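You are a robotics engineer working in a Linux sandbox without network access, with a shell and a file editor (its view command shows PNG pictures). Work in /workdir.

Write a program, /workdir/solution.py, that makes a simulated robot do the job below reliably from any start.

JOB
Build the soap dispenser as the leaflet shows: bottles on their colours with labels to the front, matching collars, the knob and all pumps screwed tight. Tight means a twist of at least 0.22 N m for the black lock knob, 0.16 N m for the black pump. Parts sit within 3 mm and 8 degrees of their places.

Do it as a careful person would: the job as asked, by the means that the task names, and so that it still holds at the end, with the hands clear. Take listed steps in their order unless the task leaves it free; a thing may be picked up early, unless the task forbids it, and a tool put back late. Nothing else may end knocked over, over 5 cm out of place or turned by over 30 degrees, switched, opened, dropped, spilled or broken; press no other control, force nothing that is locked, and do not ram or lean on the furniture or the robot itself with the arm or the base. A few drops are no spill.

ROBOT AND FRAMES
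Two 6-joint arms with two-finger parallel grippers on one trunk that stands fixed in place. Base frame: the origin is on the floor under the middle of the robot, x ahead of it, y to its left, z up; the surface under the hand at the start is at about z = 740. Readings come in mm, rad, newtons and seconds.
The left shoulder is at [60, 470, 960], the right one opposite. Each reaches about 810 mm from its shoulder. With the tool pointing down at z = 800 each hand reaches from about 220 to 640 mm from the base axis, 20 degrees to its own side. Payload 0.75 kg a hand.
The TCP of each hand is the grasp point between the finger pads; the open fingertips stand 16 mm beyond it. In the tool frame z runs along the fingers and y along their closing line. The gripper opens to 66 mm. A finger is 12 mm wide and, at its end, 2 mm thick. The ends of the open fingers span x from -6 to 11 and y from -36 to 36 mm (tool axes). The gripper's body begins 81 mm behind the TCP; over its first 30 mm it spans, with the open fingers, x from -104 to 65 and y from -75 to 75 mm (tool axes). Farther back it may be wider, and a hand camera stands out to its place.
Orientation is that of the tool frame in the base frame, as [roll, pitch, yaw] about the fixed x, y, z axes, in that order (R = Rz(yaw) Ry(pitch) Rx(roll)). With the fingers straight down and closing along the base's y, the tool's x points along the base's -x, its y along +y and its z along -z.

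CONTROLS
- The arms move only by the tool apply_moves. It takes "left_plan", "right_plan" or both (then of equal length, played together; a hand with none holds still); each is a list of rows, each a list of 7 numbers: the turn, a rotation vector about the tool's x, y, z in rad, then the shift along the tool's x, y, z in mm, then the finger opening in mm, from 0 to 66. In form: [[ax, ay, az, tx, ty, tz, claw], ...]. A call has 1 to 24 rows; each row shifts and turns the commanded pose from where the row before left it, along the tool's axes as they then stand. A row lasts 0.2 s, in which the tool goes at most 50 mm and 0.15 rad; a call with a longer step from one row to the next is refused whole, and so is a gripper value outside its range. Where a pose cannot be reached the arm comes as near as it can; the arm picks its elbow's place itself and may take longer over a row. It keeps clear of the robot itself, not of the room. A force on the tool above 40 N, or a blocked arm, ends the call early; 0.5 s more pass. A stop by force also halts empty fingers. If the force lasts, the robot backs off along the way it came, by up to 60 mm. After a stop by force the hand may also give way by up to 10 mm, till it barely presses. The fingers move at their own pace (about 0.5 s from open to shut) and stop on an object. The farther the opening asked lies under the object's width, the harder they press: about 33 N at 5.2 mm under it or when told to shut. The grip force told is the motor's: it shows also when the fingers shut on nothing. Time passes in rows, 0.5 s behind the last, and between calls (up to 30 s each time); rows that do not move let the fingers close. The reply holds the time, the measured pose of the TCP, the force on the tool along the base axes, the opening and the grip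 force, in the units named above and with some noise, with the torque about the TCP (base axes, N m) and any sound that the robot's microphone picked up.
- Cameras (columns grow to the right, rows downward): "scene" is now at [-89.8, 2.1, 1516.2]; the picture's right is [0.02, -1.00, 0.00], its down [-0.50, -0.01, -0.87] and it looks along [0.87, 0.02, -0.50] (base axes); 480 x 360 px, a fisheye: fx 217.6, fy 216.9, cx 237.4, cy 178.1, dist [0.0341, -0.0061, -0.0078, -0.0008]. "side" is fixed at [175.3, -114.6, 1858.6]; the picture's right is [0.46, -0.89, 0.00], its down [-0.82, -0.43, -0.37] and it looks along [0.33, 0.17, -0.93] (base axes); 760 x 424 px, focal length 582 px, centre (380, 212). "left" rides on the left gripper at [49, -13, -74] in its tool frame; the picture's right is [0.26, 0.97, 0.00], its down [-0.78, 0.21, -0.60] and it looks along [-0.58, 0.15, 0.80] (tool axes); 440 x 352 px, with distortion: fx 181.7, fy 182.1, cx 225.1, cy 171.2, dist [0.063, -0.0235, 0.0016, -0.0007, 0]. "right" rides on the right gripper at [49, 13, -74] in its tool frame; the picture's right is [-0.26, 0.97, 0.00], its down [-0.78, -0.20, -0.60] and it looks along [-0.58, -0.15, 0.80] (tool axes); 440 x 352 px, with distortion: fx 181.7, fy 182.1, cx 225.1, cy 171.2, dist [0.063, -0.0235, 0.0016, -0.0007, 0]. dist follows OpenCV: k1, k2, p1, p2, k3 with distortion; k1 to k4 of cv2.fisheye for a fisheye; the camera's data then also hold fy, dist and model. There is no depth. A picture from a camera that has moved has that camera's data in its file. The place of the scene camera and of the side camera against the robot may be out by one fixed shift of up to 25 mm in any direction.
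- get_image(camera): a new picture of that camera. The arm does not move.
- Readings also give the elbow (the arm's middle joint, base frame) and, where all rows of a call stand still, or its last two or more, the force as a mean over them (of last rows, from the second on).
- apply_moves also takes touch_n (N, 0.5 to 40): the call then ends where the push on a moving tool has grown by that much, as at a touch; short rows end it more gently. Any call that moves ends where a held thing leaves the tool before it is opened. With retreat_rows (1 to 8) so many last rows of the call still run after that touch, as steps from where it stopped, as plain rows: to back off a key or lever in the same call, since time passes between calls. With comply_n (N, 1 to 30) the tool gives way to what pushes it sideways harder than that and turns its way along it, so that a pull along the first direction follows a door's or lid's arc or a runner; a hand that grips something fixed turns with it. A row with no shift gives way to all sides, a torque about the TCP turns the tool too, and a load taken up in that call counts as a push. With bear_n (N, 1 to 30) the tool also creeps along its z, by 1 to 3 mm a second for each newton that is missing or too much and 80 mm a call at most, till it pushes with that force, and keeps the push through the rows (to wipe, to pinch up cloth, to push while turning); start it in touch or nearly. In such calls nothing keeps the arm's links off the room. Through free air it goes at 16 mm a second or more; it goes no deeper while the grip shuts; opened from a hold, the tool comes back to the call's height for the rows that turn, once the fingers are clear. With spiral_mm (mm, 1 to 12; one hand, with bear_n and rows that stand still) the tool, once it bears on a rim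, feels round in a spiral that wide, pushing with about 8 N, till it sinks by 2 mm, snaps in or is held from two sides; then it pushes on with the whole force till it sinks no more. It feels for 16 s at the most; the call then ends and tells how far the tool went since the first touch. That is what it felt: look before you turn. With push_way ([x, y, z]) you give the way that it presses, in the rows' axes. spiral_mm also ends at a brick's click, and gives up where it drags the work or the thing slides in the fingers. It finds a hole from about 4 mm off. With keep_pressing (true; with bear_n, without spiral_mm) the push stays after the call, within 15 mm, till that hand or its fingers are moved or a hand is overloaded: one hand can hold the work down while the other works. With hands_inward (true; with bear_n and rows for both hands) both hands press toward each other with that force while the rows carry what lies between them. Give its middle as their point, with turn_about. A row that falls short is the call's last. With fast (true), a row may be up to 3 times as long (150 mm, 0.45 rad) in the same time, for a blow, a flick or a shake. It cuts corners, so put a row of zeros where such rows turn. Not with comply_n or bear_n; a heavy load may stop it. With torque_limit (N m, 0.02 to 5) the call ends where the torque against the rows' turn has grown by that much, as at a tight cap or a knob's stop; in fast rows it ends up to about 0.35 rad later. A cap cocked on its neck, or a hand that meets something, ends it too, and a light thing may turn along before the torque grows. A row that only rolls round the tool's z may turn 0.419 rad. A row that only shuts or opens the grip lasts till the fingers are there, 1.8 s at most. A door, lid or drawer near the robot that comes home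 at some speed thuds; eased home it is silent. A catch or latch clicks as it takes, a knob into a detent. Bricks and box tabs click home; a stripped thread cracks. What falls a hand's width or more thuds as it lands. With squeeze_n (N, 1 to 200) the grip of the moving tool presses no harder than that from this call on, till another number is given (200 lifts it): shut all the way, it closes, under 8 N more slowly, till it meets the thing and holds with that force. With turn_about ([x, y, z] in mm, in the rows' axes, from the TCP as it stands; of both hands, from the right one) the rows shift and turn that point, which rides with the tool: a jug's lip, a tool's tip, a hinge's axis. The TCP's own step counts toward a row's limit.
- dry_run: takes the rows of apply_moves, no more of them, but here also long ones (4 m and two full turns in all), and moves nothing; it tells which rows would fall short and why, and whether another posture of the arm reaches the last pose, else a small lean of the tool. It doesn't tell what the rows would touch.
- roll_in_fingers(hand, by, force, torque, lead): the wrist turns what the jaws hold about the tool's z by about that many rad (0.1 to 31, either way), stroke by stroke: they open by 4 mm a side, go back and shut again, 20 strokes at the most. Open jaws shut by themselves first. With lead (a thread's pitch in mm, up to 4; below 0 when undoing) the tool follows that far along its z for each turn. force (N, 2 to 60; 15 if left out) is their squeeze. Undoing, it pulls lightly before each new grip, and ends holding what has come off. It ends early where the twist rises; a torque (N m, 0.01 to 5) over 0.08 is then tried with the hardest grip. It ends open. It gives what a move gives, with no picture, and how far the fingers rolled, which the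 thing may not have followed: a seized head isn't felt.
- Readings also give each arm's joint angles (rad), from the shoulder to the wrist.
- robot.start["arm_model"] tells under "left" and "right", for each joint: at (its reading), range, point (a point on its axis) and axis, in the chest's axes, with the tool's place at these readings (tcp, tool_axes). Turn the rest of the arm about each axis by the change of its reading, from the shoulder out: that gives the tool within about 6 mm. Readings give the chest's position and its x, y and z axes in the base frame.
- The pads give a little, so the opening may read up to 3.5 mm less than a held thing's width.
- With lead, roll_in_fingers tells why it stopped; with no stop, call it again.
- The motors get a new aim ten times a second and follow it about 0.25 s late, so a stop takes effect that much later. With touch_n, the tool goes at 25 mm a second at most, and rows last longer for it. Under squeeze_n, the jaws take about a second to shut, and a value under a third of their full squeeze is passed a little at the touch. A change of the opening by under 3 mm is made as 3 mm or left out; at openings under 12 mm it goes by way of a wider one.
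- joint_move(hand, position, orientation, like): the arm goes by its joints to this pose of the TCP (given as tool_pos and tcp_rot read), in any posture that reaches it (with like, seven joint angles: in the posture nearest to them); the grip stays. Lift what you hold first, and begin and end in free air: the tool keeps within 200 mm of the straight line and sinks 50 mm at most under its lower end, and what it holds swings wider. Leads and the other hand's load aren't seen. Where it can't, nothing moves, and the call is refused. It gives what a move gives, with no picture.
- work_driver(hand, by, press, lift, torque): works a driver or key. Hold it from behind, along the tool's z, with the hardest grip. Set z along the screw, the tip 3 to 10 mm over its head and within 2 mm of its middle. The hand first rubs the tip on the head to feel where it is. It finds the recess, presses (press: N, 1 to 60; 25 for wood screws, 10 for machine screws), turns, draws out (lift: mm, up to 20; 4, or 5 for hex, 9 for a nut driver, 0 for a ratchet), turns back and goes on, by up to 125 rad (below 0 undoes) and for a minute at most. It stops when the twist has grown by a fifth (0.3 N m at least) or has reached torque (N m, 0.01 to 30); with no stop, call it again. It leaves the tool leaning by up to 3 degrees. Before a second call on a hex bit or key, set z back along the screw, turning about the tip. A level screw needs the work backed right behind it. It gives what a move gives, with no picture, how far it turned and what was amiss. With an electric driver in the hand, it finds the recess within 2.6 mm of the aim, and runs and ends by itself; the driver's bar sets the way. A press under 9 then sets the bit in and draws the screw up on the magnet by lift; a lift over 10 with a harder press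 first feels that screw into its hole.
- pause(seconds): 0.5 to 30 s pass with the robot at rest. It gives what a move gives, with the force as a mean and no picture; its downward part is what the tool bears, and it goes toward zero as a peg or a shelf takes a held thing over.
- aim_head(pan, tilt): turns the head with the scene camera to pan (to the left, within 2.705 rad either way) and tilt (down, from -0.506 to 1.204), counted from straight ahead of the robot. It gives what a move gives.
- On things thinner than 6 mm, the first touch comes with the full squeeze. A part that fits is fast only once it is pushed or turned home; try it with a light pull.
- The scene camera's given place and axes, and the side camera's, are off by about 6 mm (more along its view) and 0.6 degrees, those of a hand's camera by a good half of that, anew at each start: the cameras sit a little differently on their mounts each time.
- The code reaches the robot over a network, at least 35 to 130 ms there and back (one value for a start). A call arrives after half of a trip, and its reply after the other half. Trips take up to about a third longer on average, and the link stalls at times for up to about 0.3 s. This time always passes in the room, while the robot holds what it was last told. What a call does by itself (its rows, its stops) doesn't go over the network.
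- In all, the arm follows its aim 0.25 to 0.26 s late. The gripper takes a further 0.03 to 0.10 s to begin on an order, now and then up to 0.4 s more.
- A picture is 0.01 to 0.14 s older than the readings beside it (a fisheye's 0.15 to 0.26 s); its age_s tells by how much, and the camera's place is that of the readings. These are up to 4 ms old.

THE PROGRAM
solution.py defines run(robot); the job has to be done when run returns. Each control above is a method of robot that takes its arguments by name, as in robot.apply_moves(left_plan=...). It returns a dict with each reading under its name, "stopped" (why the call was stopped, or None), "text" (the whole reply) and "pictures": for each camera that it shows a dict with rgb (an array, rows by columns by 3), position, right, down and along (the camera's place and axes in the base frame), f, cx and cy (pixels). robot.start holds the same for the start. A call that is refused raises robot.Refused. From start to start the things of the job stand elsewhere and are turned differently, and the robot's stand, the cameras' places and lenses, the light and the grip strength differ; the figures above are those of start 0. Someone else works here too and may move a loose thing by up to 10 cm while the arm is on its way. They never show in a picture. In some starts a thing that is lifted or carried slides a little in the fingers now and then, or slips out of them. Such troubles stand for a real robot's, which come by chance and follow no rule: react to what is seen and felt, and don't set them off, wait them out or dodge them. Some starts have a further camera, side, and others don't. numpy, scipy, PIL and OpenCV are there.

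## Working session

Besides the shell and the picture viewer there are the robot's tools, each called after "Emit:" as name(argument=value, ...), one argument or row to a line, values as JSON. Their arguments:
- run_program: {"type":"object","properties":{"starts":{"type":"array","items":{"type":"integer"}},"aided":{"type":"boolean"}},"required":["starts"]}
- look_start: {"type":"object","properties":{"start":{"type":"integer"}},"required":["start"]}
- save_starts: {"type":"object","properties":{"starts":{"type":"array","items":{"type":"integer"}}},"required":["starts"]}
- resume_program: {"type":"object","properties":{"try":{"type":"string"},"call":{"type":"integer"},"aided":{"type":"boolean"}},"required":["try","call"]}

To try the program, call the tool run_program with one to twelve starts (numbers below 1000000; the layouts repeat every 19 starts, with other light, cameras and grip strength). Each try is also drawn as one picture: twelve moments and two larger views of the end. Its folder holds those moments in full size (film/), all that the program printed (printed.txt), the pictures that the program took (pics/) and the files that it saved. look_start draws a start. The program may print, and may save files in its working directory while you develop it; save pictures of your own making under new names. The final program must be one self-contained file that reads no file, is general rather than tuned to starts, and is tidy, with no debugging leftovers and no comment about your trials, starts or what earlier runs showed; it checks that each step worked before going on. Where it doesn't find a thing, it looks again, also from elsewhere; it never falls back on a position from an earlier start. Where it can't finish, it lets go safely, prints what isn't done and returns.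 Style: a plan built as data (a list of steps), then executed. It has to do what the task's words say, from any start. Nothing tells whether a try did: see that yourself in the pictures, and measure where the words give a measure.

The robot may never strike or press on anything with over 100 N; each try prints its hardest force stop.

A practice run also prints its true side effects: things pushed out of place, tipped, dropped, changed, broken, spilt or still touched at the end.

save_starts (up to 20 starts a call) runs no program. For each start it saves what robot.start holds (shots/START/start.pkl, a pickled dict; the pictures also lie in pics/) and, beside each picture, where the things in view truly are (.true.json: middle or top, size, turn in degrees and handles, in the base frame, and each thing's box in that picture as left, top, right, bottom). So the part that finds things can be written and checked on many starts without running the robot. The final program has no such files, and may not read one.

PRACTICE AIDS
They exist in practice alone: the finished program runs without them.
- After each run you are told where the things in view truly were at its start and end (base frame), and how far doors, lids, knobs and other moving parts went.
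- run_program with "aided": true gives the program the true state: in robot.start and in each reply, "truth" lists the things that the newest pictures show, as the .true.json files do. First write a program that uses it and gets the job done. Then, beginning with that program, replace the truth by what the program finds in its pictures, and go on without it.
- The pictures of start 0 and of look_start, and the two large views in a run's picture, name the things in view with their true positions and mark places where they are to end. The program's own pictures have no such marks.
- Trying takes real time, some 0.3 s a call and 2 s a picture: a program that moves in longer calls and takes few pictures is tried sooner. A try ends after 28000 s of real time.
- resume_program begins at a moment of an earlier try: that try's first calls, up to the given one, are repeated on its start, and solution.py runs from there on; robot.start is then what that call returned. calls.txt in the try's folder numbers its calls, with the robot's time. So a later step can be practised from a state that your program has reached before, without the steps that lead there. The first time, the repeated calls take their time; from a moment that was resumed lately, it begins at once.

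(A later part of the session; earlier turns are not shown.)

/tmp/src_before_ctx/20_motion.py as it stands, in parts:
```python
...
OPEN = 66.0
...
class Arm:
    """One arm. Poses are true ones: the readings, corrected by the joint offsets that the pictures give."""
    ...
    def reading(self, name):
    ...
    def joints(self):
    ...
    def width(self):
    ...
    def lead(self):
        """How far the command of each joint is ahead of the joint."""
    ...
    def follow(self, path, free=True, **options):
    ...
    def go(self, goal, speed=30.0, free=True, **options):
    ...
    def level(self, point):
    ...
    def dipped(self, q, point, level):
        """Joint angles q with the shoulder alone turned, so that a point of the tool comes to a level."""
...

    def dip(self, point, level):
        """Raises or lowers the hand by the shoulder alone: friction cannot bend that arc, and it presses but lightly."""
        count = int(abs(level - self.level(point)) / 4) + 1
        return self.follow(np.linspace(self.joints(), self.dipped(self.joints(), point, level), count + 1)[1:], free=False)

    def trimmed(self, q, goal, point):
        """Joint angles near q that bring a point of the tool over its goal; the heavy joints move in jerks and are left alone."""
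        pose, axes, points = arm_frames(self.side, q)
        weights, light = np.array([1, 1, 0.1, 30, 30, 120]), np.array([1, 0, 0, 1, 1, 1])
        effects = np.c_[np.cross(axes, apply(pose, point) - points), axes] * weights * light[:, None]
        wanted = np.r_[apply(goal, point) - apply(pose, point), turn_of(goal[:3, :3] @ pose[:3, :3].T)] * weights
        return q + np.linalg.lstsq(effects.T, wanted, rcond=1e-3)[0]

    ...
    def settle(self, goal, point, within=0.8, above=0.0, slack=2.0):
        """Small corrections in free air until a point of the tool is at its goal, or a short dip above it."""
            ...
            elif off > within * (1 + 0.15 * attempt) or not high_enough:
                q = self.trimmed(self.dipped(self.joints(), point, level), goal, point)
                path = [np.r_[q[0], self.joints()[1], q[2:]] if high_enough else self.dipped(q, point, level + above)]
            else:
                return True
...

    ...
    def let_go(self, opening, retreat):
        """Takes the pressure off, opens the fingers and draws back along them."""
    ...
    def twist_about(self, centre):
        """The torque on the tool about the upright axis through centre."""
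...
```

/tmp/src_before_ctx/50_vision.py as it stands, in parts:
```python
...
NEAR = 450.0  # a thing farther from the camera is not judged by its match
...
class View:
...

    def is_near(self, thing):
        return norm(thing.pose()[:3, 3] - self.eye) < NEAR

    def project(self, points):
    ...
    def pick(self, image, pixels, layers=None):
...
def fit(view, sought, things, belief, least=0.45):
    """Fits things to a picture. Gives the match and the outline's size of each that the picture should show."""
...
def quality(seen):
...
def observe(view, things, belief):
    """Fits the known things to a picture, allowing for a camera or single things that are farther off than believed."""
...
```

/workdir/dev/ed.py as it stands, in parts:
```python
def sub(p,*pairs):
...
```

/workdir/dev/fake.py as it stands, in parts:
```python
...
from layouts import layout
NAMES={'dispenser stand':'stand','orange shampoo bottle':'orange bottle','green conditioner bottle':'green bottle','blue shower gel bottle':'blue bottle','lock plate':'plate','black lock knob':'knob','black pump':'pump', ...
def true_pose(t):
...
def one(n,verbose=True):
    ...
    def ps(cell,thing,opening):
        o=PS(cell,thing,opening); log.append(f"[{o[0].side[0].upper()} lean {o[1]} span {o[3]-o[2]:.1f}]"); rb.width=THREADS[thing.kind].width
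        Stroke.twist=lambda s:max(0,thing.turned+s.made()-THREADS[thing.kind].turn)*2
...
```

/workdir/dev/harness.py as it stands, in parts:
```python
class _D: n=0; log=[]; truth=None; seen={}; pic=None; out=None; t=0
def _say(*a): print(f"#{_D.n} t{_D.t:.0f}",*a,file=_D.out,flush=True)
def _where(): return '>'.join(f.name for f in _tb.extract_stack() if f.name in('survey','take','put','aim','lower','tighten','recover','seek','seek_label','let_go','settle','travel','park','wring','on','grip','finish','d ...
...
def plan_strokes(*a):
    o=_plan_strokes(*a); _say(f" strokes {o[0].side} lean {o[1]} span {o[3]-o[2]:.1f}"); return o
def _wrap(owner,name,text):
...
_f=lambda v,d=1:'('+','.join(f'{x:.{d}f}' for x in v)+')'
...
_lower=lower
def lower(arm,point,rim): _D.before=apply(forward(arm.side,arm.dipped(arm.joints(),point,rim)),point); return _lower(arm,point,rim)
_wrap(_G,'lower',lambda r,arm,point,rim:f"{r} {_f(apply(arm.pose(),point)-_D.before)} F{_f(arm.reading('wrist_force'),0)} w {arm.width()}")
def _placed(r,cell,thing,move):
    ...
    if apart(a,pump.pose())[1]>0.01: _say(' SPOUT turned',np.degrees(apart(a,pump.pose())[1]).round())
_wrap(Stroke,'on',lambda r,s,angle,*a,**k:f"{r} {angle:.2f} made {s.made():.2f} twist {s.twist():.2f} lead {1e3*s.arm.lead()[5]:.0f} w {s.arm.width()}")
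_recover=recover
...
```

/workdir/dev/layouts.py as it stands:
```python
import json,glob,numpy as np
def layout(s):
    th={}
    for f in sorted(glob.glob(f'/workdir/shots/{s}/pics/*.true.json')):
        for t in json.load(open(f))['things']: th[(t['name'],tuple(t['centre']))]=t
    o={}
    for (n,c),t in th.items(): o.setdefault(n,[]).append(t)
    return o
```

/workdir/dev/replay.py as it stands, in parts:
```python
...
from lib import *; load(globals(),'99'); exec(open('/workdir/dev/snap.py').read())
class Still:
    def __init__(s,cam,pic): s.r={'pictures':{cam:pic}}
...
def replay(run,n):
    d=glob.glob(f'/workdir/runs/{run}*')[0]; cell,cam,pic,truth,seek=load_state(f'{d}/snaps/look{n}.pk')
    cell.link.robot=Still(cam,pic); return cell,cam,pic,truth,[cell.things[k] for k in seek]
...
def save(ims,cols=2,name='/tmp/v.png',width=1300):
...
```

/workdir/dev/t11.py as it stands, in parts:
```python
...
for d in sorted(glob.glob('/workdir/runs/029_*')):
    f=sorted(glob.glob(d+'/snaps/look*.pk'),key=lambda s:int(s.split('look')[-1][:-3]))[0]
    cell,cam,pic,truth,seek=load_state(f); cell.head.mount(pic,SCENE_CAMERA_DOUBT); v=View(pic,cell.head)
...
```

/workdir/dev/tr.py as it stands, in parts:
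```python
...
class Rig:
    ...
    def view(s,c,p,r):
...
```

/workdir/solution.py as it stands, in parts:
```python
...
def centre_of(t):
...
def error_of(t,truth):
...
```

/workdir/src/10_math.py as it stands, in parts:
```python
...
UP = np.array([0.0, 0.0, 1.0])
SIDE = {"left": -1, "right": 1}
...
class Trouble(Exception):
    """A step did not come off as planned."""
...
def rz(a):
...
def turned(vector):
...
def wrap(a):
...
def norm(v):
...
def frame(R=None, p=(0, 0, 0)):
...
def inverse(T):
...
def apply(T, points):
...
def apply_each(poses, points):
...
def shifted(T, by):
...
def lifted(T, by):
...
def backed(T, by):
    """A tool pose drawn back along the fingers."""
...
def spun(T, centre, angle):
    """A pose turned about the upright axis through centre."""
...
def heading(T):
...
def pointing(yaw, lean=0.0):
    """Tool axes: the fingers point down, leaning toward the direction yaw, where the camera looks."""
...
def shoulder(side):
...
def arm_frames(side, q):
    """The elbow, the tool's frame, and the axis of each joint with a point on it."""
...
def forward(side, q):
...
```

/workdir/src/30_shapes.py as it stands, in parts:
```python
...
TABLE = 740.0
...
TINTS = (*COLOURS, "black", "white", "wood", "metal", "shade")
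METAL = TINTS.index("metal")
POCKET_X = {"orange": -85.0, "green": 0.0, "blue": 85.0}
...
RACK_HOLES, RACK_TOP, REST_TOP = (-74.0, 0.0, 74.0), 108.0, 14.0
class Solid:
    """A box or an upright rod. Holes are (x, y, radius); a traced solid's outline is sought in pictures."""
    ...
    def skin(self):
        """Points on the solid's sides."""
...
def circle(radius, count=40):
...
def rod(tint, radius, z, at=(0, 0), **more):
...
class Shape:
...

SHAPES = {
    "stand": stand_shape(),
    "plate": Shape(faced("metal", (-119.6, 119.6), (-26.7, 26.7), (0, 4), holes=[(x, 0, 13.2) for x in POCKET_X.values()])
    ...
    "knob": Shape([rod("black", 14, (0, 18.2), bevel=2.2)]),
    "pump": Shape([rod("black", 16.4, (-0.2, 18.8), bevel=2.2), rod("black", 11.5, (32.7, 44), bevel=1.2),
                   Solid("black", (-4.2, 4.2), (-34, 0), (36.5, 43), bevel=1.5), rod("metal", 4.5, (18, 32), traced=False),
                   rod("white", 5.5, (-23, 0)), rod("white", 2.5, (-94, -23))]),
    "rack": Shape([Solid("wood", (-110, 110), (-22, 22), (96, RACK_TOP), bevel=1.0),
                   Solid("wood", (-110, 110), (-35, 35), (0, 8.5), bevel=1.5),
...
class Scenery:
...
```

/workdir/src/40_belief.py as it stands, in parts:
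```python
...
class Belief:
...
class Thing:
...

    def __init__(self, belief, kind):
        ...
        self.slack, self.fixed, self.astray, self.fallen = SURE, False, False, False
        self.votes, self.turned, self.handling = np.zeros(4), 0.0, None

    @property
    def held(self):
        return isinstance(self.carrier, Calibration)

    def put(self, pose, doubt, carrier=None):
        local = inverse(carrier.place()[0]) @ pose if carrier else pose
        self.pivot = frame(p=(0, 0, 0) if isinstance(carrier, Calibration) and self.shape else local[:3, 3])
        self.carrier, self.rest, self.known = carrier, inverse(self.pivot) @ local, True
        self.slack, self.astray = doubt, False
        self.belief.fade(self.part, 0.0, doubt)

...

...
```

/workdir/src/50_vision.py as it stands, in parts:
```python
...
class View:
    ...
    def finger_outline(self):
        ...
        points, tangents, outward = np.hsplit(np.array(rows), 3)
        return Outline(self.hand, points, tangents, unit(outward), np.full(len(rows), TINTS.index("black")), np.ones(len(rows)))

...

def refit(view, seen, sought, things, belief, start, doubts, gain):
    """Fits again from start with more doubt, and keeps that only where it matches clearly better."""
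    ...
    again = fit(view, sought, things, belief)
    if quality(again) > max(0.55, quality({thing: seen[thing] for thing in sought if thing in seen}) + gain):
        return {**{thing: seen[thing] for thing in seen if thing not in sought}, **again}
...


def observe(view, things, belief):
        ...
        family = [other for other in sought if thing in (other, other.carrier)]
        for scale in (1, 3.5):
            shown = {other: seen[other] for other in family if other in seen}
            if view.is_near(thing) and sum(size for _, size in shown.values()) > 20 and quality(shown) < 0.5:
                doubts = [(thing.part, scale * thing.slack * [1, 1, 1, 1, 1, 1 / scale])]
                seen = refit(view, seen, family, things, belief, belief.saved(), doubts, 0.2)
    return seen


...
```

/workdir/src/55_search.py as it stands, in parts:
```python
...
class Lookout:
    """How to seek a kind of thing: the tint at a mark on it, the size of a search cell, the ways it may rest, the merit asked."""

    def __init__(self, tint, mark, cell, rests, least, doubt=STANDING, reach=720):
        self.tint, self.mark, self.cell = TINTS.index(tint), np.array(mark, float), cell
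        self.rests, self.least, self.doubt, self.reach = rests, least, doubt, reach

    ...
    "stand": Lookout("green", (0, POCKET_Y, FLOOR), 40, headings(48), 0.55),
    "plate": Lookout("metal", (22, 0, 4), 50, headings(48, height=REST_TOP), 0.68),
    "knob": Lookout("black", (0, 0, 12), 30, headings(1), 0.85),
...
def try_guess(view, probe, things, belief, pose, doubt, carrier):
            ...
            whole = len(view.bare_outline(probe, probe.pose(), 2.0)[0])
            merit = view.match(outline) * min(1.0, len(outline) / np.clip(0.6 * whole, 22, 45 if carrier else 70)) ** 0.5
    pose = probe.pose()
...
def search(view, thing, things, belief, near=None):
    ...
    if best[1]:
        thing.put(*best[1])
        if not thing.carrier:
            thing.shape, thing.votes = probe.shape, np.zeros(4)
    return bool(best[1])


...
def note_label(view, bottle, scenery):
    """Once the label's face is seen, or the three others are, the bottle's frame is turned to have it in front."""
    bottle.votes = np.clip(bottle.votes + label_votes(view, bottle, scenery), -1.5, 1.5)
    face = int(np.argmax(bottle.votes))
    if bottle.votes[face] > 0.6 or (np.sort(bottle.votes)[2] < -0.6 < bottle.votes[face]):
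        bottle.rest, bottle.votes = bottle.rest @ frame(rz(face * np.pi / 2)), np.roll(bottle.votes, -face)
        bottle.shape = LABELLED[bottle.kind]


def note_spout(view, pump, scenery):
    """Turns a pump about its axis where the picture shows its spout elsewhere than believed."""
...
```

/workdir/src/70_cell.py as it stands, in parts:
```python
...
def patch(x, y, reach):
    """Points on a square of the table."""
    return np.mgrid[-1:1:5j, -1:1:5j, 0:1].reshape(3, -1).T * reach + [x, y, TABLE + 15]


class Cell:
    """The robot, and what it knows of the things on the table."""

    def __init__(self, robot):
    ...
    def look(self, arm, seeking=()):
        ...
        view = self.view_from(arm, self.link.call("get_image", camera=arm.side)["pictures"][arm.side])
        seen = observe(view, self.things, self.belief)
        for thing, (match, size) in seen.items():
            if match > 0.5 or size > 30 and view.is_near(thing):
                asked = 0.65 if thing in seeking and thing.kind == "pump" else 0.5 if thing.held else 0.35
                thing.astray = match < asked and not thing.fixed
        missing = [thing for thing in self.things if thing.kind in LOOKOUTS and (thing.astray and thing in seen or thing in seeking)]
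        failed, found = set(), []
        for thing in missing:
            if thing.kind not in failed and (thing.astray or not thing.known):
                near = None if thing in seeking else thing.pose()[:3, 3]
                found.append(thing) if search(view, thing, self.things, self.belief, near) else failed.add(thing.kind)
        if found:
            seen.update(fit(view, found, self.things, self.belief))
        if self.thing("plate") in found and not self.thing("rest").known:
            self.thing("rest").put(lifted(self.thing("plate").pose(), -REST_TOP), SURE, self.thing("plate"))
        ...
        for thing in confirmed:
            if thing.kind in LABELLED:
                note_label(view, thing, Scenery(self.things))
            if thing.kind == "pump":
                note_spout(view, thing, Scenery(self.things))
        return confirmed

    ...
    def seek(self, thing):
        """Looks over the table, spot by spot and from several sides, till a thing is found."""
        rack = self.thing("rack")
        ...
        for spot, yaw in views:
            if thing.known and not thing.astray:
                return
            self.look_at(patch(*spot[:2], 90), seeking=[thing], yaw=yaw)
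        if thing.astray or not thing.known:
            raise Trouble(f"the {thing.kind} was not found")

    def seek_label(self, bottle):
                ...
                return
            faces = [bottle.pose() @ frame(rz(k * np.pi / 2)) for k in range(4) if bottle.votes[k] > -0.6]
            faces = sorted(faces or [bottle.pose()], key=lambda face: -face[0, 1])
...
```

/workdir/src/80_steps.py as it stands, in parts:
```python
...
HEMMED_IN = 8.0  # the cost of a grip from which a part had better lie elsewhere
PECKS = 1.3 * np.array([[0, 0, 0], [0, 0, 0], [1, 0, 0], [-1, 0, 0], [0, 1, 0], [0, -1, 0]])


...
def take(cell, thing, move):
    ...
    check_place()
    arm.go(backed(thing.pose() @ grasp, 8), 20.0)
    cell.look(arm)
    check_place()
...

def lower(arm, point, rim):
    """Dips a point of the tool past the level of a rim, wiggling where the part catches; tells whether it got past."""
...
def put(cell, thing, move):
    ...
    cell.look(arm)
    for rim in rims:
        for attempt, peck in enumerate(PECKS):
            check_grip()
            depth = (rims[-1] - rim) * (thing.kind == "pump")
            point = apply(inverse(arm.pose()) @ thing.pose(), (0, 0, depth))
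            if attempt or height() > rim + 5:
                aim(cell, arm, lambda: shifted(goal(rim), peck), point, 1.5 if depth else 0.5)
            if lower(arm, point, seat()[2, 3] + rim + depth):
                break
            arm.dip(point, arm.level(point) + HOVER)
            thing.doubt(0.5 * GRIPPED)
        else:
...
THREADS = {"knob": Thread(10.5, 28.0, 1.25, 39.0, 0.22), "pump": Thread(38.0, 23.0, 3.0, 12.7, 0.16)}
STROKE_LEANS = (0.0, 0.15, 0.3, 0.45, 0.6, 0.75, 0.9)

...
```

```bash
cd /workdir; cp -r src /tmp/src_031; cat dev/ed.py; cd dev; python3 - <<'E'
from ed import sub
sub('20_motion.py',
('''    def dip(self, point, level):
        """Raises or lowers the hand by the shoulder alone: friction cannot bend that arc, and it presses but lightly."""
        count = int(abs(level - self.level(point)) / 4) + 1
        return self.follow(np.linspace(self.joints(), self.dipped(self.joints(), point, level), count + 1)[1:], free=False)
''','''    def dip(self, point, level, free=False, first=()):
        """Raises or lowers the hand by the shoulder alone: friction cannot bend that arc, and it presses but lightly."""
        start, count = first[-1] if first else self.joints(), int(abs(level - self.level(point)) / 4) + 1
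        return self.follow([*first, *np.linspace(start, self.dipped(start, point, level), count + 1)[1:]], free)
'''),
('''    def trimmed(self, q, goal, point):
        """Joint angles near q that bring a point of the tool over its goal; the heavy joints move in jerks and are left alone."""
        pose, axes, points = arm_frames(self.side, q)
''','''    def trimmed(self, goal, point):
        """Joint angles from which a dip brings a point of the tool to its goal; the heavy joints move in jerks and are left alone."""
        pose, axes, points = arm_frames(self.side, self.dipped(self.joints(), point, apply(goal, point)[2]))
'''),
('return q + np.linalg.lstsq(effects.T','return self.joints() + np.linalg.lstsq(effects.T'),
('''                q = self.trimmed(self.dipped(self.joints(), point, level), goal, point)
                path = [np.r_[q[0], self.joints()[1], q[2:]] if high_enough else self.dipped(q, point, level + above)]
''','''                q = self.trimmed(goal, point)
                path = [q if high_enough else self.dipped(q, point, level + above)]
'''))
sub('30_shapes.py',
('''SHAPES = {
''','''PUMP_BODY = [rod("black", 16.4, (-0.2, 18.8), bevel=2.2), rod("black", 11.5, (32.7, 44), bevel=1.2),
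             rod("metal", 4.5, (18, 32), traced=False), rod("white", 5.5, (-23, 0)), rod("white", 2.5, (-94, -23))]
SHAPES = {
'''),
('''    "pump": Shape([rod("black", 16.4, (-0.2, 18.8), bevel=2.2), rod("black", 11.5, (32.7, 44), bevel=1.2),
                   Solid("black", (-4.2, 4.2), (-34, 0), (36.5, 43), bevel=1.5), rod("metal", 4.5, (18, 32), traced=False),
                   rod("white", 5.5, (-23, 0)), rod("white", 2.5, (-94, -23))]),
''','''    "pump": Shape([*PUMP_BODY, Solid("black", (-4.2, 4.2), (-34, 0), (36.5, 43), bevel=1.5)]),
    "pump body": Shape(PUMP_BODY),
'''),
('METAL = TINTS.index("metal")','BLACK, METAL = TINTS.index("black"), TINTS.index("metal")'))
sub('40_belief.py',
('''        self.votes, self.turned, self.handling = np.zeros(4), 0.0, None
''','''        self.label_votes, self.spout_votes, self.sightings, self.turned, self.handling = np.zeros(4), 0.0, 0, 0.0, None
'''),
('''    def put(self, pose, doubt''','''    @property
    def found(self):
        return self.known and not self.astray

    @property
    def proven(self):
        return self.found and self.sightings > 1

    def put(self, pose, doubt'''))
sub('50_vision.py',
('np.full(len(rows), TINTS.index("black"))','np.full(len(rows), BLACK)'),
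('def refit(view, seen, sought, things, belief, start, doubts, gain):','''def extent(seen):
    return sum(size for _, size in seen.values())


def refit(view, seen, sought, things, belief, start, doubts, gain, least=0):'''),
('    if quality(again) > max(','    if extent(again) > least and quality(again) > max('),
('''        for scale in (1, 3.5):
            shown = {other: seen[other] for other in family if other in seen}
            if view.is_near(thing) and sum(size for _, size in shown.values()) > 20 and quality(shown) < 0.5:
''','''        for scale, least in ((1, 20), (3.5, 100 if thing.fixed else 40)):
            shown = {other: seen[other] for other in family if other in seen}
            if view.is_near(thing) and not (thing.fixed and thing.carrier) and extent(shown) > 20 and quality(shown) < 0.5:
'''),
('belief.saved(), doubts, 0.2)','belief.saved(), doubts, 0.2, least)'))
sub('55_search.py',
('''    """How to seek a kind of thing: the tint at a mark on it, the size of a search cell, the ways it may rest, the merit asked."""

    def __init__(self, tint, mark, cell, rests, least, doubt=STANDING, reach=720):
''','''    """How to seek a kind of thing: the tint at a mark on it, the size of a search cell, the ways it may rest, the merit asked,
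    its doubt, how far from a shoulder it may be, and how many outline samples are ample."""

    def __init__(self, tint, mark, cell, rests, least, doubt=STANDING, reach=720, ample=70):
'''),
('self.rests, self.least, self.doubt, self.reach = rests, least, doubt, reach','self.rests, self.least, self.doubt, self.reach, self.ample = rests, least, doubt, reach, ample'),
('headings(48, height=REST_TOP), 0.68)','headings(48, height=REST_TOP), 0.68, ample=140)'),
('22, 45 if carrier else 70))','22, 45 if carrier else LOOKOUTS[probe.kind].ample))'),
('''        thing.put(*best[1])
        if not thing.carrier:
            thing.shape, thing.votes = probe.shape, np.zeros(4)
''','''        thing.put(*best[1])
        thing.sightings, thing.spout_votes = 0, 0.0
        if not thing.carrier:
            thing.shape, thing.label_votes = probe.shape, np.zeros(4)
'''),
('''    bottle.votes = np.clip(bottle.votes + label_votes(view, bottle, scenery), -1.5, 1.5)
    face = int(np.argmax(bottle.votes))
    if bottle.votes[face] > 0.6 or (np.sort(bottle.votes)[2] < -0.6 < bottle.votes[face]):
        bottle.rest, bottle.votes = bottle.rest @ frame(rz(face * np.pi / 2)), np.roll(bottle.votes, -face)
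''','''    votes = bottle.label_votes = np.clip(bottle.label_votes + label_votes(view, bottle, scenery), -1.5, 1.5)
    face = int(np.argmax(votes))
    if votes[face] > 0.6 or np.sort(votes)[2] < -0.6 < votes[face]:
        bottle.rest, bottle.label_votes = bottle.rest @ frame(rz(face * np.pi / 2)), np.roll(votes, -face)
'''))
p='/workdir/src/55_search.py'; s=open(p).read(); s=s[:s.index('def note_spout')]+'''def spout_votes(view, pump, things):
    """For each turn of a pump about its axis: above 0 where the picture shows a black strip in the spout's place, below 0 where not."""
    scenery = Scenery([*(thing for thing in things if thing is not pump), fixture("pump body", pump.pose())])
    points = apply_each(pump.pose() @ SPOUT_TURNS, SPOUT_POINTS).reshape(-1, 3)
    pixels, (hits, depths) = view.project(points), scenery.first_hits(view.eye, points)
    telling = (view.pick(view.clear, pixels) > 0) & (depths > norm(points - view.eye)) & (scenery.tints[hits] != BLACK)
    black = (telling * view.pick(view.likeness[BLACK], pixels)).reshape(len(SPOUT_TURNS), 3, -1)
    votes = black[:, 1] * (2 - np.maximum(black[:, 0], black[:, 2])) - telling.reshape(black.shape)[:, 1]
    return votes.mean(1) - np.any(points[:, 2].reshape(len(votes), -1) < TABLE - 8, 1)


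def note_spout(view, pump, things):
    """Turns a pump about its axis where the pictures show its spout elsewhere than believed."""
    votes = pump.spout_votes = 0.6 * pump.spout_votes + spout_votes(view, pump, things)
    best = np.argmax(votes + 0.5 * (np.roll(votes, 1) + np.roll(votes, -1)))
    if votes[best] > max(0.3, votes[[-1, 0, 1]].max() + 0.5):
        pump.put(pump.pose() @ SPOUT_TURNS[best], np.maximum(pump.slack, TURNED) * 0.5, pump.carrier)
        pump.spout_votes = np.roll(votes, -best)
'''
s=s.replace('''.reshape(3, -1).T


class Lookout''','''.reshape(3, -1).T
SPOUT_POINTS = np.mgrid[-8:9:8, -31:-16:3.5, 40:41].reshape(3, -1).T  # along the spout and on both sides of it
SPOUT_TURNS = np.array([frame(rz(angle)) for angle in np.arange(72) * np.pi / 36])


class Lookout''')
open(p,'w').write(s)
sub('70_cell.py',
('''        seen = observe(view, self.things, self.belief)
        for thing, (match, size) in seen.items():
            if match > 0.5 or size > 30 and view.is_near(thing):
                asked = 0.65 if thing in seeking and thing.kind == "pump" else 0.5 if thing.held else 0.35
                thing.astray = match < asked and not thing.fixed
''','''        for thing in self.things:
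            thing.sightings *= thing.found
            if thing.fixed and thing.carrier and thing.kind != "pump":
                self.belief.fade(thing.part, 0.7, 0.7 * SEATED)
        seen = observe(view, self.things, self.belief)
        for thing, (match, size) in seen.items():
            if match > 0.5 or size > 30 and (view.is_near(thing) or not thing.proven):
                asked = 0.65 if thing in seeking and thing.kind == "pump" else 0.35 if thing.proven and not thing.held else 0.5
                thing.astray = match < asked and not thing.fixed
'''),
('if thing.kind not in failed and (thing.astray or not thing.known):','if thing.kind not in failed and not thing.found:'),
('''            if thing.kind in LABELLED:
                note_label(view, thing, Scenery(self.things))
            if thing.kind == "pump":
                note_spout(view, thing, Scenery(self.things))
''','''            thing.sightings += 1
            if thing.kind in LABELLED and not thing.fixed:
                note_label(view, thing, Scenery(self.things))
            if thing.kind == "pump":
                note_spout(view, thing, self.things)
'''),
('''        """Looks over the table, spot by spot and from several sides, till a thing is found."""''','''        """Looks over the table, spot by spot and from several sides, till a thing is found and a second look bears that out."""'''),
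('''            if thing.known and not thing.astray:
                return
            self.look_at(patch(*spot[:2], 90), seeking=[thing], yaw=yaw)
        if thing.astray or not thing.known:
''','''            if thing.found and not thing.proven:
                thing.astray = thing not in self.look_at(apply(thing.pose(), thing.shape.skin[::7]), yaw=yaw)
            if thing.proven:
                return
            self.look_at(patch(*spot[:2], 90), seeking=[thing], yaw=yaw)
        if not thing.found:
'''),
('if bottle.votes[k] > -0.6','if bottle.label_votes[k] > -0.6'))
E
grep -n "votes" /workdir/src/*.py | cut -c1-140
```

```text
def sub(p,*pairs):
    p='/workdir/src/'+p if '/' not in p else p
    s=open(p).read()
    for a,b in pairs:
        assert s.count(a)==1,(p,a,s.count(a)); s=s.replace(a,b)
    open(p,'w').write(s)
/workdir/src/40_belief.py:77:        self.label_votes, self.spout_votes, self.sightings, self.turned, self.handling = np.zeros(4), 0.0, 0, 0
/workdir/src/55_search.py:153:        thing.sightings, thing.spout_votes = 0, 0.0
/workdir/src/55_search.py:155:            thing.shape, thing.label_votes = probe.shape, np.zeros(4)
/workdir/src/55_search.py:159:def label_votes(view, bottle, scenery):
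/workdir/src/55_search.py:161:    votes, own = np.zeros(4), scenery.first[bottle] + np.arange(len(bottle.shape.solids))
/workdir/src/55_search.py:170:            votes[k] = (1 - 2 * bare) * min(1.0, shown.mean() * cv2.contourArea(cv2.convexHull(pixels.astype(n
/workdir/src/55_search.py:171:    return votes
/workdir/src/55_search.py:176:    votes = bottle.label_votes = np.clip(bottle.label_votes + label_votes(view, bottle, scenery), -1.5, 1.5)
/workdir/src/55_search.py:177:    face = int(np.argmax(votes))
/workdir/src/55_search.py:178:    if votes[face] > 0.6 or np.sort(votes)[2] < -0.6 < votes[face]:
/workdir/src/55_search.py:179:        bottle.rest, bottle.label_votes = bottle.rest @ frame(rz(face * np.pi / 2)), np.roll(votes, -face)
/workdir/src/55_search.py:183:def spout_votes(view, pump, things):
/workdir/src/55_search.py:190:    votes = black[:, 1] * (2 - np.maximum(black[:, 0], black[:, 2])) - telling.reshape(black.shape)[:, 1]
/workdir/src/55_search.py:191:    return votes.mean(1) - np.any(points[:, 2].reshape(len(votes), -1) < TABLE - 8, 1)
/workdir/src/55_search.py:196:    votes = pump.spout_votes = 0.6 * pump.spout_votes + spout_votes(view, pump, things)
/workdir/src/55_search.py:197:    best = np.argmax(votes + 0.5 * (np.roll(votes, 1) + np.roll(votes, -1)))
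/workdir/src/55_search.py:198:    if votes[best] > max(0.3, votes[[-1, 0, 1]].max() + 0.5):
/workdir/src/55_search.py:200:        pump.spout_votes = np.roll(votes, -best)
/workdir/src/70_cell.py:158:            faces = [bottle.pose() @ frame(rz(k * np.pi / 2)) for k in range(4) if bottle.label_votes[k] > -0.6]
```

```bash
cd /workdir/dev; python3 - <<'E'
from ed import sub
sub('70_cell.py',
('thing.carrier and thing.kind != "pump":\n                self.belief.fade','thing.carrier and thing.kind not in THREADS:\n                self.belief.fade'),
('failed, found = set(), []','failed, new = set(), []'),
('found.append(thing) if search(','new.append(thing) if search('),
('''        if found:
            seen.update(fit(view, found, self.things, self.belief))
        if self.thing("plate") in found and''','''        if new:
            seen.update(fit(view, new, self.things, self.belief))
        if self.thing("plate") in new and'''))
sub('80_steps.py',
('''PECKS = 1.3 * np.array([[0, 0, 0], [0, 0, 0], [1, 0, 0], [-1, 0, 0], [0, 1, 0], [0, -1, 0]])
''','''PECKS = 18
'''),
('''    arm.go(backed(thing.pose() @ grasp, 8), 20.0)
''','''    if not arm.go(backed(thing.pose() @ grasp, 8), 16.0):
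        thing.doubt(thing.slack)
        raise Trouble(f"the hand was stopped short of the {thing.kind}")
'''),
('''    for rim in rims:
        for attempt, peck in enumerate(PECKS):
            check_grip()
            depth = (rims[-1] - rim) * (thing.kind == "pump")
            point = apply(inverse(arm.pose()) @ thing.pose(), (0, 0, depth))
            if attempt or height() > rim + 5:
                aim(cell, arm, lambda: shifted(goal(rim), peck), point, 1.5 if depth else 0.5)
            if lower(arm, point, seat()[2, 3] + rim + depth):
                break
            arm.dip(point, arm.level(point) + HOVER)
''','''    for passed, rim in zip((np.inf, *rims), rims):
        depth = (rims[-1] - rim) * (thing.kind == "pump")
        for attempt in range(3):
            check_grip()
            point = apply(inverse(arm.pose()) @ thing.pose(), (0, 0, depth))
            if attempt or passed > rim + 15:
                aim(cell, arm, lambda: goal(rim), point, 1.5 if depth else 0.5)
                check_grip()
            if lower(arm, point, seat()[2, 3] + rim + depth, 2.0 if depth else 0.65):
                break
            arm.dip(point, arm.level(point) + HOVER, free=True)
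'''))
p='/workdir/src/80_steps.py'; s=open(p).read()
a,b=s.index('def lower('),s.index('def put(')
s=s[:a]+'''def lower(arm, point, rim, spacing):
    """Dips a point of the tool past the level of a rim, pecking along a spiral where the part catches; tells whether it got past."""
    goal = forward(arm.side, arm.dipped(arm.joints(), point, rim))
    for _ in range(2):
        if arm.level(point) > rim + 5:
            arm.dip(point, rim + 2.5, free=True)
    if arm.level(point) > rim - 2.5:
        arm.dip(point, rim - 8)
    for k in range(1, PECKS):
        caught = arm.level(point)
        if caught < rim - 2.5 or arm.width() < 3:
            break
        arm.dip(point, caught + 5, free=True)
        aside = spun(shifted(goal, spacing * k ** 0.5 * rz(2.4 * k)[:, 0]), apply(goal, point), 0.008 * k ** 0.5 * np.sin(1.7 * k))
        arm.dip(point, caught - 8, first=[arm.trimmed(aside, point)] * 2)
    return arm.level(point) < rim - 2.5


'''+s[b:]
s=s[:s.index('STROKE_LEANS = ')]+'''STROKE_LEANS = (0.0, 0.07, 0.14, 0.21, 0.28, 0.36, 0.45, 0.55, 0.65)
SLANT = 0.26  # how far from level the closing line may get in a stroke


def screwing_pose(thing, yaw, lean):
    R = turned(lean) @ pointing(yaw)
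    return frame(R, thing.pose()[:3, 3] + (THREADS[thing.kind].pinch + 4 * norm(lean)) * UP - 11 * R[:, 2])


def plan_strokes(cell, thing, opening):
    """The arm and the lean (a turn off the upright) that allow the best strokes, and the yaws at which these end and begin."""
    scenery, options = cell.scenery(thing), []
    for arm in cell.arms.values():
        bearing = np.arctan2(*(thing.pose()[:3, 3] - shoulder(arm.side))[[1, 0]])
        yaws = bearing + np.arange(-60, 61) * 0.05
        for lean in np.outer(STROKE_LEANS, -rz(bearing)[:, 1]):
            tools = np.array([screwing_pose(thing, yaw, lean) for yaw in yaws])
            usable = (np.maximum(strain(arm, tools), crowding(scenery, tools, opening + 4)) < 1.9) & (np.abs(tools[:, 2, 1]) < SLANT)
            for a, b in np.flatnonzero(np.diff(np.r_[0, usable, 0])).reshape(-1, 2):
                options.append(((yaws[b - 1] - yaws[a]) * (1 - norm(lean)) * (1 - 0.1 * arm.parked), arm, lean, yaws[a], yaws[b - 1]))
    if not options or max(option[0] for option in options) < 0.1:
        raise Trouble(f"no hand can turn the {thing.kind}")
    return max(options, key=lambda option: option[0])[1:]


class Stroke:
    """A clockwise turn of a hand round a screwed part, made by the last joint alone."""

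    def __init__(self, arm, thing):
        self.arm, self.thing, self.joints, self.asked = arm, thing, arm.joints(), 0.0

    def on(self, angle, pace=0.4, **options):
        angles = np.linspace(self.asked, self.asked + angle, int(abs(angle) / pace - 1e-6) + 2)[1:]
        free = self.arm.follow([self.joints + np.r_[np.zeros(5), SIDE[self.arm.side] * a] for a in angles], free=False, **options)
        self.asked = angles[-1] if free else self.made()
        return free

    def made(self):
        return SIDE[self.arm.side] * (self.arm.joints() - self.joints)[5]

    def twist(self):
        return self.arm.twist_about(self.thing.pose()[:3, 3])

    def holds(self):
        return abs(self.arm.width() + 1 - THREADS[self.thing.kind].width) < 4.5

    def wring(self, span, idle, needed):
        """Adds twist in small steps; tells whether it has come to more than is needed."""
        twists = []
        while self.asked < span and len(twists) < 12 and self.holds():
            self.on(0.03)
            twists.append(self.twist() - idle)
            if twists[-1] > needed + 0.11 or len(twists) > 5 and min(twists[-4:]) > 1.05 * needed:
                return self.holds()
        return False


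def tighten(cell, step):
    """Screws the part at a place down, stroke by stroke, till it takes the twist."""
    stand, thread, spout = cell.thing("stand"), THREADS[step.kind], step.kind == "pump"
    place = apply(stand.pose(), step.place)
    thing = min((thing for thing in cell.things if thing.kind == step.kind and thing.fixed), key=lambda thing: norm(thing.pose()[:3, 3] - place))
    opening, idle, stopped_at = OPEN if spout else 46.0, [], None
    arm, lean, last, first = plan_strokes(cell, thing, opening)
    askew = np.clip((np.pi - first + last) / 2 + 0.2, 0.45, 1.1)
    for _ in range(int(3 * thread.turn / (first - last)) + 6):
        yaw = first - spout * max(0.0, (first - heading(thing.pose()) + np.pi / 2 + askew) % np.pi - 2 * askew)
        arm.claw = opening
        if stopped_at is None:
            cell.travel(arm, backed(screwing_pose(thing, yaw, lean), 45))
        else:
            Stroke(arm, thing).on(stopped_at - yaw)
        cell.look(arm)
        arm.settle(screwing_pose(thing, yaw, lean), (0, 0, 11))
        arm.grip(0)
        stroke, span = Stroke(arm, thing), yaw - last
        if not stroke.holds():
            raise Trouble(f"the fingers missed the {thing.kind}")
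        brisk = np.clip(thread.turn - 0.7 - thing.turned, 0, span)
        free = brisk < 0.05 or stroke.on(brisk, torque_limit=1.3 * thread.twist)
        if free and brisk > 0.3:
            idle.append(stroke.twist())
        rest = np.clip(np.median(idle), 0.0, 0.16) if idle else 0.08
        while free and stroke.asked < span - 0.05 and stroke.twist() - rest < 0.7 * thread.twist:
            free = stroke.on(min(span - stroke.asked, 0.7), 0.06, torque_limit=thread.twist)
        tight = (not free or stroke.twist() - rest >= 0.7 * thread.twist) and stroke.wring(span + 0.1, rest, thread.twist)
        made = stroke.made()
        thing.turned, stopped_at = thing.turned + made, yaw - made
        thing.put(spun(lifted(thing.pose(), -made * thread.pitch / (2 * np.pi)), thing.pose()[:3, 3], -made), TURNED, stand)
        stand.doubt(JOSTLED)
        arm.let_go(opening, 50 if tight else 35 * spout)
        if tight:
            cell.look(arm)
            if thing.turned < 0.8 * thread.turn:
                raise Trouble(f"the {thing.kind} jams before it is down")
            return True
        if thing.turned > 1.15 * thread.turn + 3:
            break
    raise Trouble(f"the {thing.kind} does not get tight")
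'''
open(p,'w').write(s)
sub('/workdir/dev/harness.py',
('''_say(f" strokes {o[0].side} lean {o[1]} span''','''_say(f" strokes {o[0].side} lean {norm(o[1]):.2f} span'''),
('''def lower(arm,point,rim): _D.before=apply(forward(arm.side,arm.dipped(arm.joints(),point,rim)),point); return _lower(arm,point,rim)
_wrap(_G,'lower',lambda r,arm,point,rim:''','''def lower(arm,point,rim,*a): _D.before=apply(forward(arm.side,arm.dipped(arm.joints(),point,rim)),point); return _lower(arm,point,rim,*a)
_dip=Arm.dip
def _dipped(s,point,level,free=False,first=()):
    r=_dip(s,point,level,free,first)
    if 'lower' in _where(): _say('      dip',free,_f(apply(s.pose(),point)-_D.before),f'asked {level-_D.before[2]:.1f}','Fz',s.reading('wrist_force')[2])
    return r
Arm.dip=_dipped
_wrap(_G,'lower',lambda r,arm,point,rim,*a:'''),
('''lead {1e3*s.arm.lead()[5]:.0f} w {s.arm.width()}"''','''lead {1e3*s.arm.lead()[5]:.0f} w {s.arm.width()} slant {s.arm.pose()[2,1]:.2f} F{_f(s.arm.reading('wrist_force'),0)} M{_f(s.arm.reading('moment'),2)}"'''))
sub('/workdir/dev/fake.py',('lean {o[1]} span','lean {norm(o[1]):.2f} span'))
sub('/workdir/dev/replay.py',('class Still:','Thing.sightings,Thing.spout_votes,Thing.label_votes=2,0.0,np.zeros(4)\nclass Still:'))
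E
sed -n 60,90p fake.py; cat > t24.py <<'E'
# spout votes over the saved looks
from replay import *
import re
for run in sys.argv[1:]:
    d=glob.glob(f'/workdir/runs/{run}*')[0]; ns=sorted(int(re.findall(r'\d+',f.split('/')[-1])[0]) for f in glob.glob(d+'/snaps/look*'))
    st={}; out=[]
    for n in ns:
        cell,cam,pic,truth,seek=replay(run,n)
        if cam=='scene' or not truth: continue
        pumps=[t for t in cell.things if t.kind=='pump' and t.known and not t.fixed and not t.held and t.carrier and t.carrier.kind=='rack']
        if not pumps: continue
        arm=cell.arms[cam]; view=cell.view_from(arm,pic)
        if min(norm(p.pose()[:3,3]-view.eye) for p in pumps)>600: continue
        seen=observe(view,cell.things,cell.belief)
        for p in pumps:
            if p not in seen or seen[p][0]<0.5 or seen[p][1]<12: continue
            k=cell.things.index(p); cs=[x for x in truth if x['name']=='black pump']
            if not cs: continue
            x=min(cs,key=lambda x:norm(x['centre']-centre_of(p)))
            if norm(x['centre']-centre_of(p))>40: continue
            old=np.degrees(wrap(heading(p.pose())-np.radians(x['yaw'])))
            if k in st:
                p.put(p.pose()@frame(rz(st[k][0]-heading(p.pose()))),p.slack,p.carrier); p.spout_votes=st[k][1]
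            b=np.degrees(wrap(heading(p.pose())-np.radians(x['yaw']))); note_spout(view,p,cell.things); a=np.degrees(wrap(heading(p.pose())-np.radians(x['yaw'])))
            st[k]=heading(p.pose()),p.spout_votes
            if abs(a-b)>1 or abs(a)>20 and norm(p.pose()[:3,3]-view.eye)<250: out.append(f"#{n}p{k}:{b:.0f}>{a:.0f}(old {old:.0f},d{norm(p.pose()[:3,3]-view.eye):.0f})")
    print(run,' '.join(out),flush=True)
E
(timeout 500 python3 t24.py 031_start84 031_start76 031_start79 > /tmp/a.txt 2>&1 &  timeout 500 python3 t24.py 031_start85 031_start93 031_start94 > /tmp/b.txt 2>&1; wait); cat /tmp/a.txt /tmp/b.txt
```

```text
    g['plan_move'],g['plan_strokes'],g['Cell']=pm,ps,lambda robot:cell
    try: run(rb)
    finally: g['plan_move'],g['plan_strokes'],g['Cell']=PM,PS,CELL
    print(n,' '.join(log),f'| t {rb.t:.0f} calls {rb.calls} pics {rb.pics} plan {rb.plan:.1f}s',flush=True)
PM,PS,CELL=plan_move,plan_strokes,Cell
if __name__=='__main__':
    for n in eval(sys.argv[1]): one(n)
031_start84 #24p13:-67>-67(old -66,d228) #173p13:-67>-12(old 84,d366) #336p12:-37>8(old 91,d172) #336p13:-12>88(old 84,d215) #338p13:88>88(old 84,d186) #351p13:86>86(old 82,d212) #359p13:86>6(old 78,d227)
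031_start76 #12p14:1>-29(old 1,d326) #561p14:-29>-29(old -113,d173) #566p14:-29>-4(old 173,d171)
031_start79 #24p13:-78>2(old -78,d264)
031_start85 #104p14:9>-126(old 9,d404) #353p14:-126>-126(old 5,d218) #363p14:-126>-1(old 5,d217)
031_start93 
031_start94 
```

```bash
cd /workdir/dev; cat > t25.py <<'E'
from replay import *
ims=[]
for a in sys.argv[1:]:
    run,n,k=a.split(':'); cell,cam,pic,truth,seek=replay(run,int(n)); arm=cell.arms[cam]; view=cell.view_from(arm,pic); observe(view,cell.things,cell.belief)
    p=cell.things[int(k)]; v=spout_votes(view,p,cell.things); e=error_of(p,truth)[1]
    print(a,'true at',round(-e/5)%72,(v*10).round().astype(int))
    c=view.project(apply(p.pose(),(0,0,40))).astype(int); z=8; r=38
    im=(255*(pic['rgb']/255.)**0.7).astype(np.uint8); im=cv2.copyMakeBorder(im,r,r,r,r,0)[c[1]:c[1]+2*r,c[0]:c[0]+2*r]; im=cv2.resize(im,None,fx=z,fy=z,interpolation=cv2.INTER_CUBIC)
    for j,col in ((round(-e/5)%72,(0,255,0)),(int(np.argmax(v)),(255,0,0))):
        for q in view.project(apply(p.pose()@SPOUT_TURNS[j],SPOUT_POINTS)): cv2.circle(im,tuple(((q-c+r+0.5)*z).astype(int).tolist()),3,col,-1)
    ims.append(im)
save(ims,2)
E
python3 t25.py 031_start84:336:13 031_start84:351:13 031_start76:561:14 031_start85:353:14
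```

```text
031_start84:336:13 true at 55 [  6   6   6   2   0   0  -2  -4 -10 -10 -10 -10 -10 -10 -10 -10 -10 -10 -10 -10 -10 -10 -10 -10 -10 -10 -10 -10 -10 -10 -10 -10 -10 -10 -10 -10 -10 -10 -10 -10 -10 -10  -9  -7  -7  -8  -7  -7  -3  -3  -3  -4  -7  -7
  -7  -4   5   7   5  -1  -4  -7  -9 -10 -10 -10 -10  -4  -2   0   0   2]
031_start84:351:13 true at 56 [ -2  -4  -6  -6  -8  -8  -8  -8 -10 -10 -10 -10 -10 -10 -10 -10 -10  -8  -8  -8  -6  -6  -4  -2   0   0   0   0   0   0   0   0   0   0   0   0   0   0   0   0   0   0   0   0   0   0   0   0   0   0   0   0   0   0
   0   0   0   0   0   0   0   0   0   0   0   0   0   0   0   0   0   0]
031_start76:561:14 true at 23 [-10 -10 -10 -10 -10 -10 -10 -10 -10  -9  -8  -6  -4  -2   0   0   0   0   0   0   0   0   2   2   0  -2  -1  -4  -4  -7  -6  -9  -9  -8  -9  -9  -9 -10 -10 -10 -10 -10 -10 -10  -8  -8  -6  -4   0   0   0   0   0   0
   0   0   0   0  -2  -4  -6  -8  -9 -10 -10 -10 -10 -10 -10 -10 -10 -10]
031_start85:353:14 true at 71 [  3  -1  -2  -2  -2  -2  -2   0   0   0   0   0   0   0   0   0   0  -2  -4  -4  -4  -6  -6  -8  -8  -8  -8  -8 -10  -8  -8  -8  -8  -8  -8  -8  -6  -6  -3  -3  -1   0   0   0   0   0   0   0   0   0   0   0   0   0
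   0   0   0   0   0   0   0   0   0   0   0   0   0   0   0  -1   1   2]
```

View /tmp/v.png

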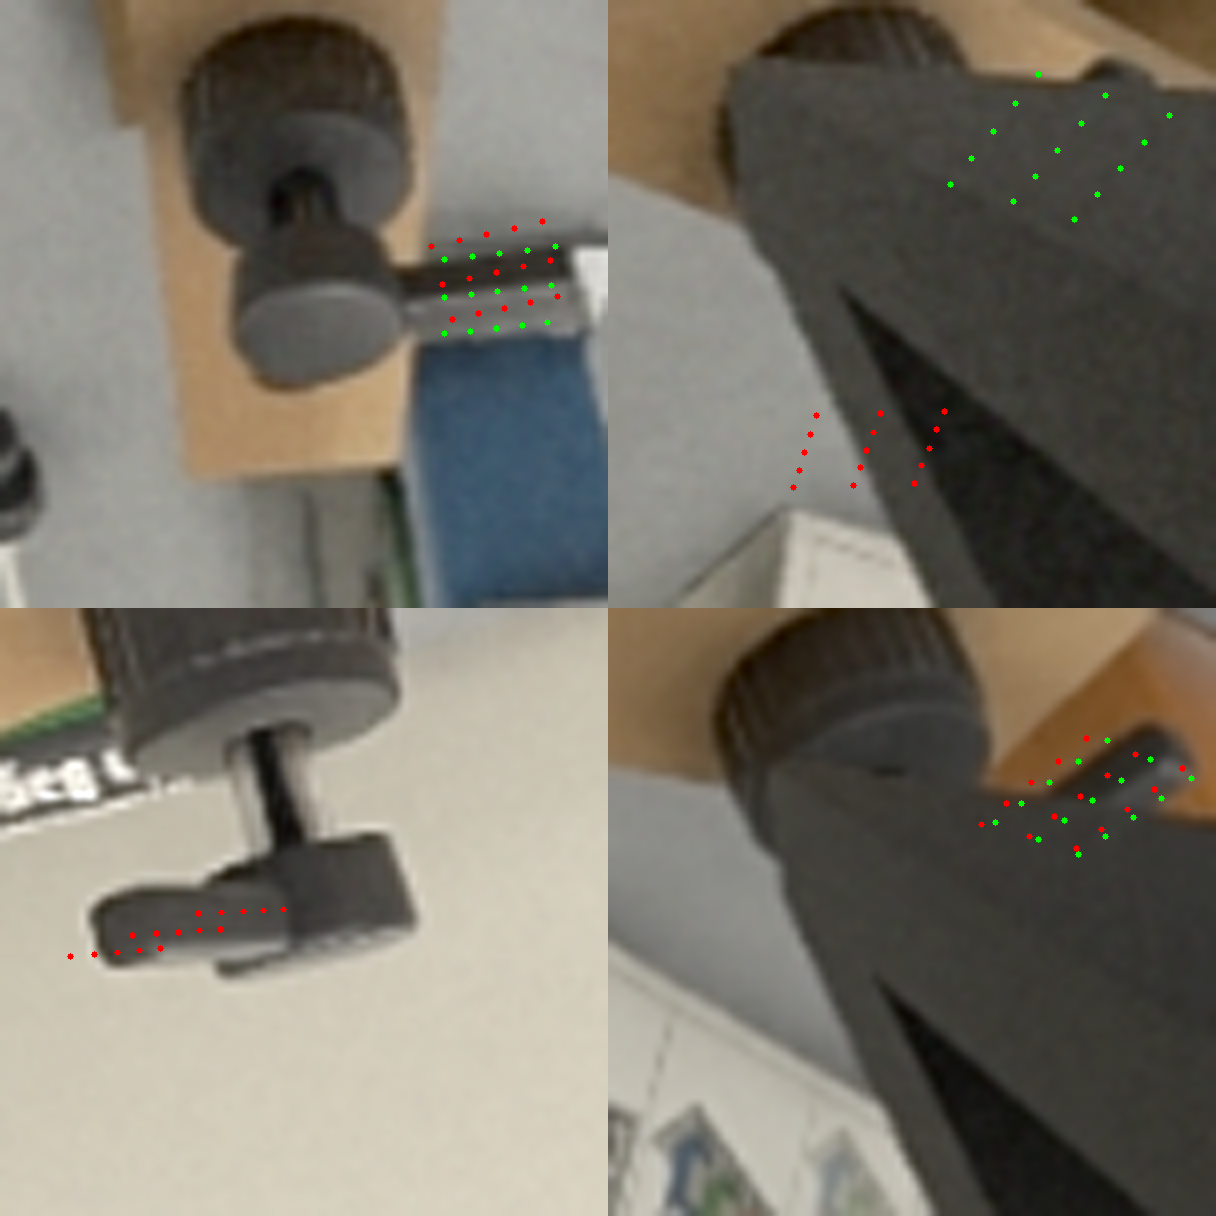

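```bash
cd /workdir/dev; python3 - <<'E'
from ed import sub
sub('30_shapes.py',
('''PUMP_BODY = [rod("black", 16.4, (-0.2, 18.8), bevel=2.2), rod("black", 11.5, (32.7, 44), bevel=1.2),
             rod("metal", 4.5, (18, 32), traced=False), rod("white", 5.5, (-23, 0)), rod("white", 2.5, (-94, -23))]
''',''),
('''    "pump": Shape([*PUMP_BODY, Solid("black", (-4.2, 4.2), (-34, 0), (36.5, 43), bevel=1.5)]),
    "pump body": Shape(PUMP_BODY),
''','''    "pump": Shape([rod("black", 16.4, (-0.2, 18.8), bevel=2.2), rod("black", 11.5, (32.7, 44), bevel=1.2),
                   Solid("black", (-4.2, 4.2), (-34, 0), (36.5, 43), bevel=1.5), rod("metal", 4.5, (18, 32), traced=False),
                   rod("white", 5.5, (-23, 0)), rod("white", 2.5, (-94, -23))]),
    "pump body": Shape([rod("black", 18.5, (-2, 21), traced=False), rod("black", 14, (21, 46), traced=False)]),
'''))
sub('55_search.py',('(2 - np.maximum(black[:, 0], black[:, 2]))','(2 - 0.5 * (black[:, 0] + black[:, 2]))'))
sub('70_cell.py',('''            if thing.kind == "pump":
                note_spout''','''            if thing.kind == "pump" and view.is_near(thing, 320):
                note_spout'''))
sub('50_vision.py',('''    def is_near(self, thing):
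        return norm(thing.pose()[:3, 3] - self.eye) < NEAR''','''    def is_near(self, thing, within=NEAR):
        return norm(thing.pose()[:3, 3] - self.eye) < within'''))
sub('/workdir/dev/t24.py',("or seen[p][1]<12: continue","or seen[p][1]<12 or not view.is_near(p,320): continue"))
E
(timeout 500 python3 t24.py 031_start84 031_start76 031_start79 031_start80 031_start90 > /tmp/a.txt 2>&1 &  timeout 500 python3 t24.py 031_start85 031_start93 031_start94 030_start57 030_start65 030_start66 030_start74 > /tmp/b.txt 2>&1; wait); cat /tmp/a.txt /tmp/b.txt | cut -c1-600; bash allfake.sh | cut -c1-330
```

```text
031_start84 #24p13:-67>-67(old -66,d228) #336p12:-37>8(old 91,d172) #336p13:-67>8(old 84,d215)
031_start76 #179p14:-84>-4(old 133,d269)
031_start79 #362p13:-78>2(old -88,d172)
031_start80 #135p13:46>46(old -2,d222) #141p13:46>46(old -2,d247) #143p13:46>46(old -2,d233) #151p13:46>46(old -1,d202) #160p13:46>46(old -1,d188) #163p13:46>-9(old -1,d288)
031_start90 
031_start85 
031_start93 
031_start94 #806p13:-26>-26(old -26,d167) #808p13:-26>-26(old -26,d100) #814p13:-26>-26(old -2,d167) #816p13:-26>-26(old -2,d98)
030_start57 
030_start65 
030_start66 #10p13:-45>0(old -45,d291)
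030_start74 
Still running in the background as job /tmp/bash_jobs.1000/f6794b6f420b (pid 9409).
```

```bash
tail -n +13 /tmp/bash_jobs.1000/f6794b6f420b/stdout
```

```text
(no output)
```

```bash
cat /tmp/a.txt /tmp/b.txt | tail -20 | cut -c1-300; cd /workdir/dev; time timeout 100 python3 -X faulthandler -c "
import faulthandler,sys; faulthandler.dump_traceback_later(40,exit=True); sys.argv=['x','[2]']; exec(open('fake.py').read())" 2>&1 | tail -20 | cut -c1-300
```

```text
Timeout (0:00:40)!
Thread 0x00007f9d4e8b6780 (most recent call first):
  File "/workdir/src/10_math.py", line 140 in arm_frames
  File "/workdir/src/10_math.py", line 149 in forward
  File "/workdir/src/60_planning.py", line 145 in path_rows
  File "/workdir/src/60_planning.py", line 157 in leg
  File "/workdir/src/60_planning.py", line 179 in route
  File "/workdir/src/70_cell.py", line 106 in move
  File "/workdir/src/70_cell.py", line 101 in travel
  File "/workdir/src/70_cell.py", line 116 in look_at
  File "/workdir/src/70_cell.py", line 149 in seek
  File "/workdir/src/80_steps.py", line 21 in survey
  File "/workdir/src/90_run.py", line 50 in perform
  File "/workdir/src/90_run.py", line 70 in run
  File "<string>", line 61 in one
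  File "<string>", line 66 in <module>
  File "<string>", line 2 in <module>
real	0m40.053s
user	0m39.407s
sys	0m0.243s
```

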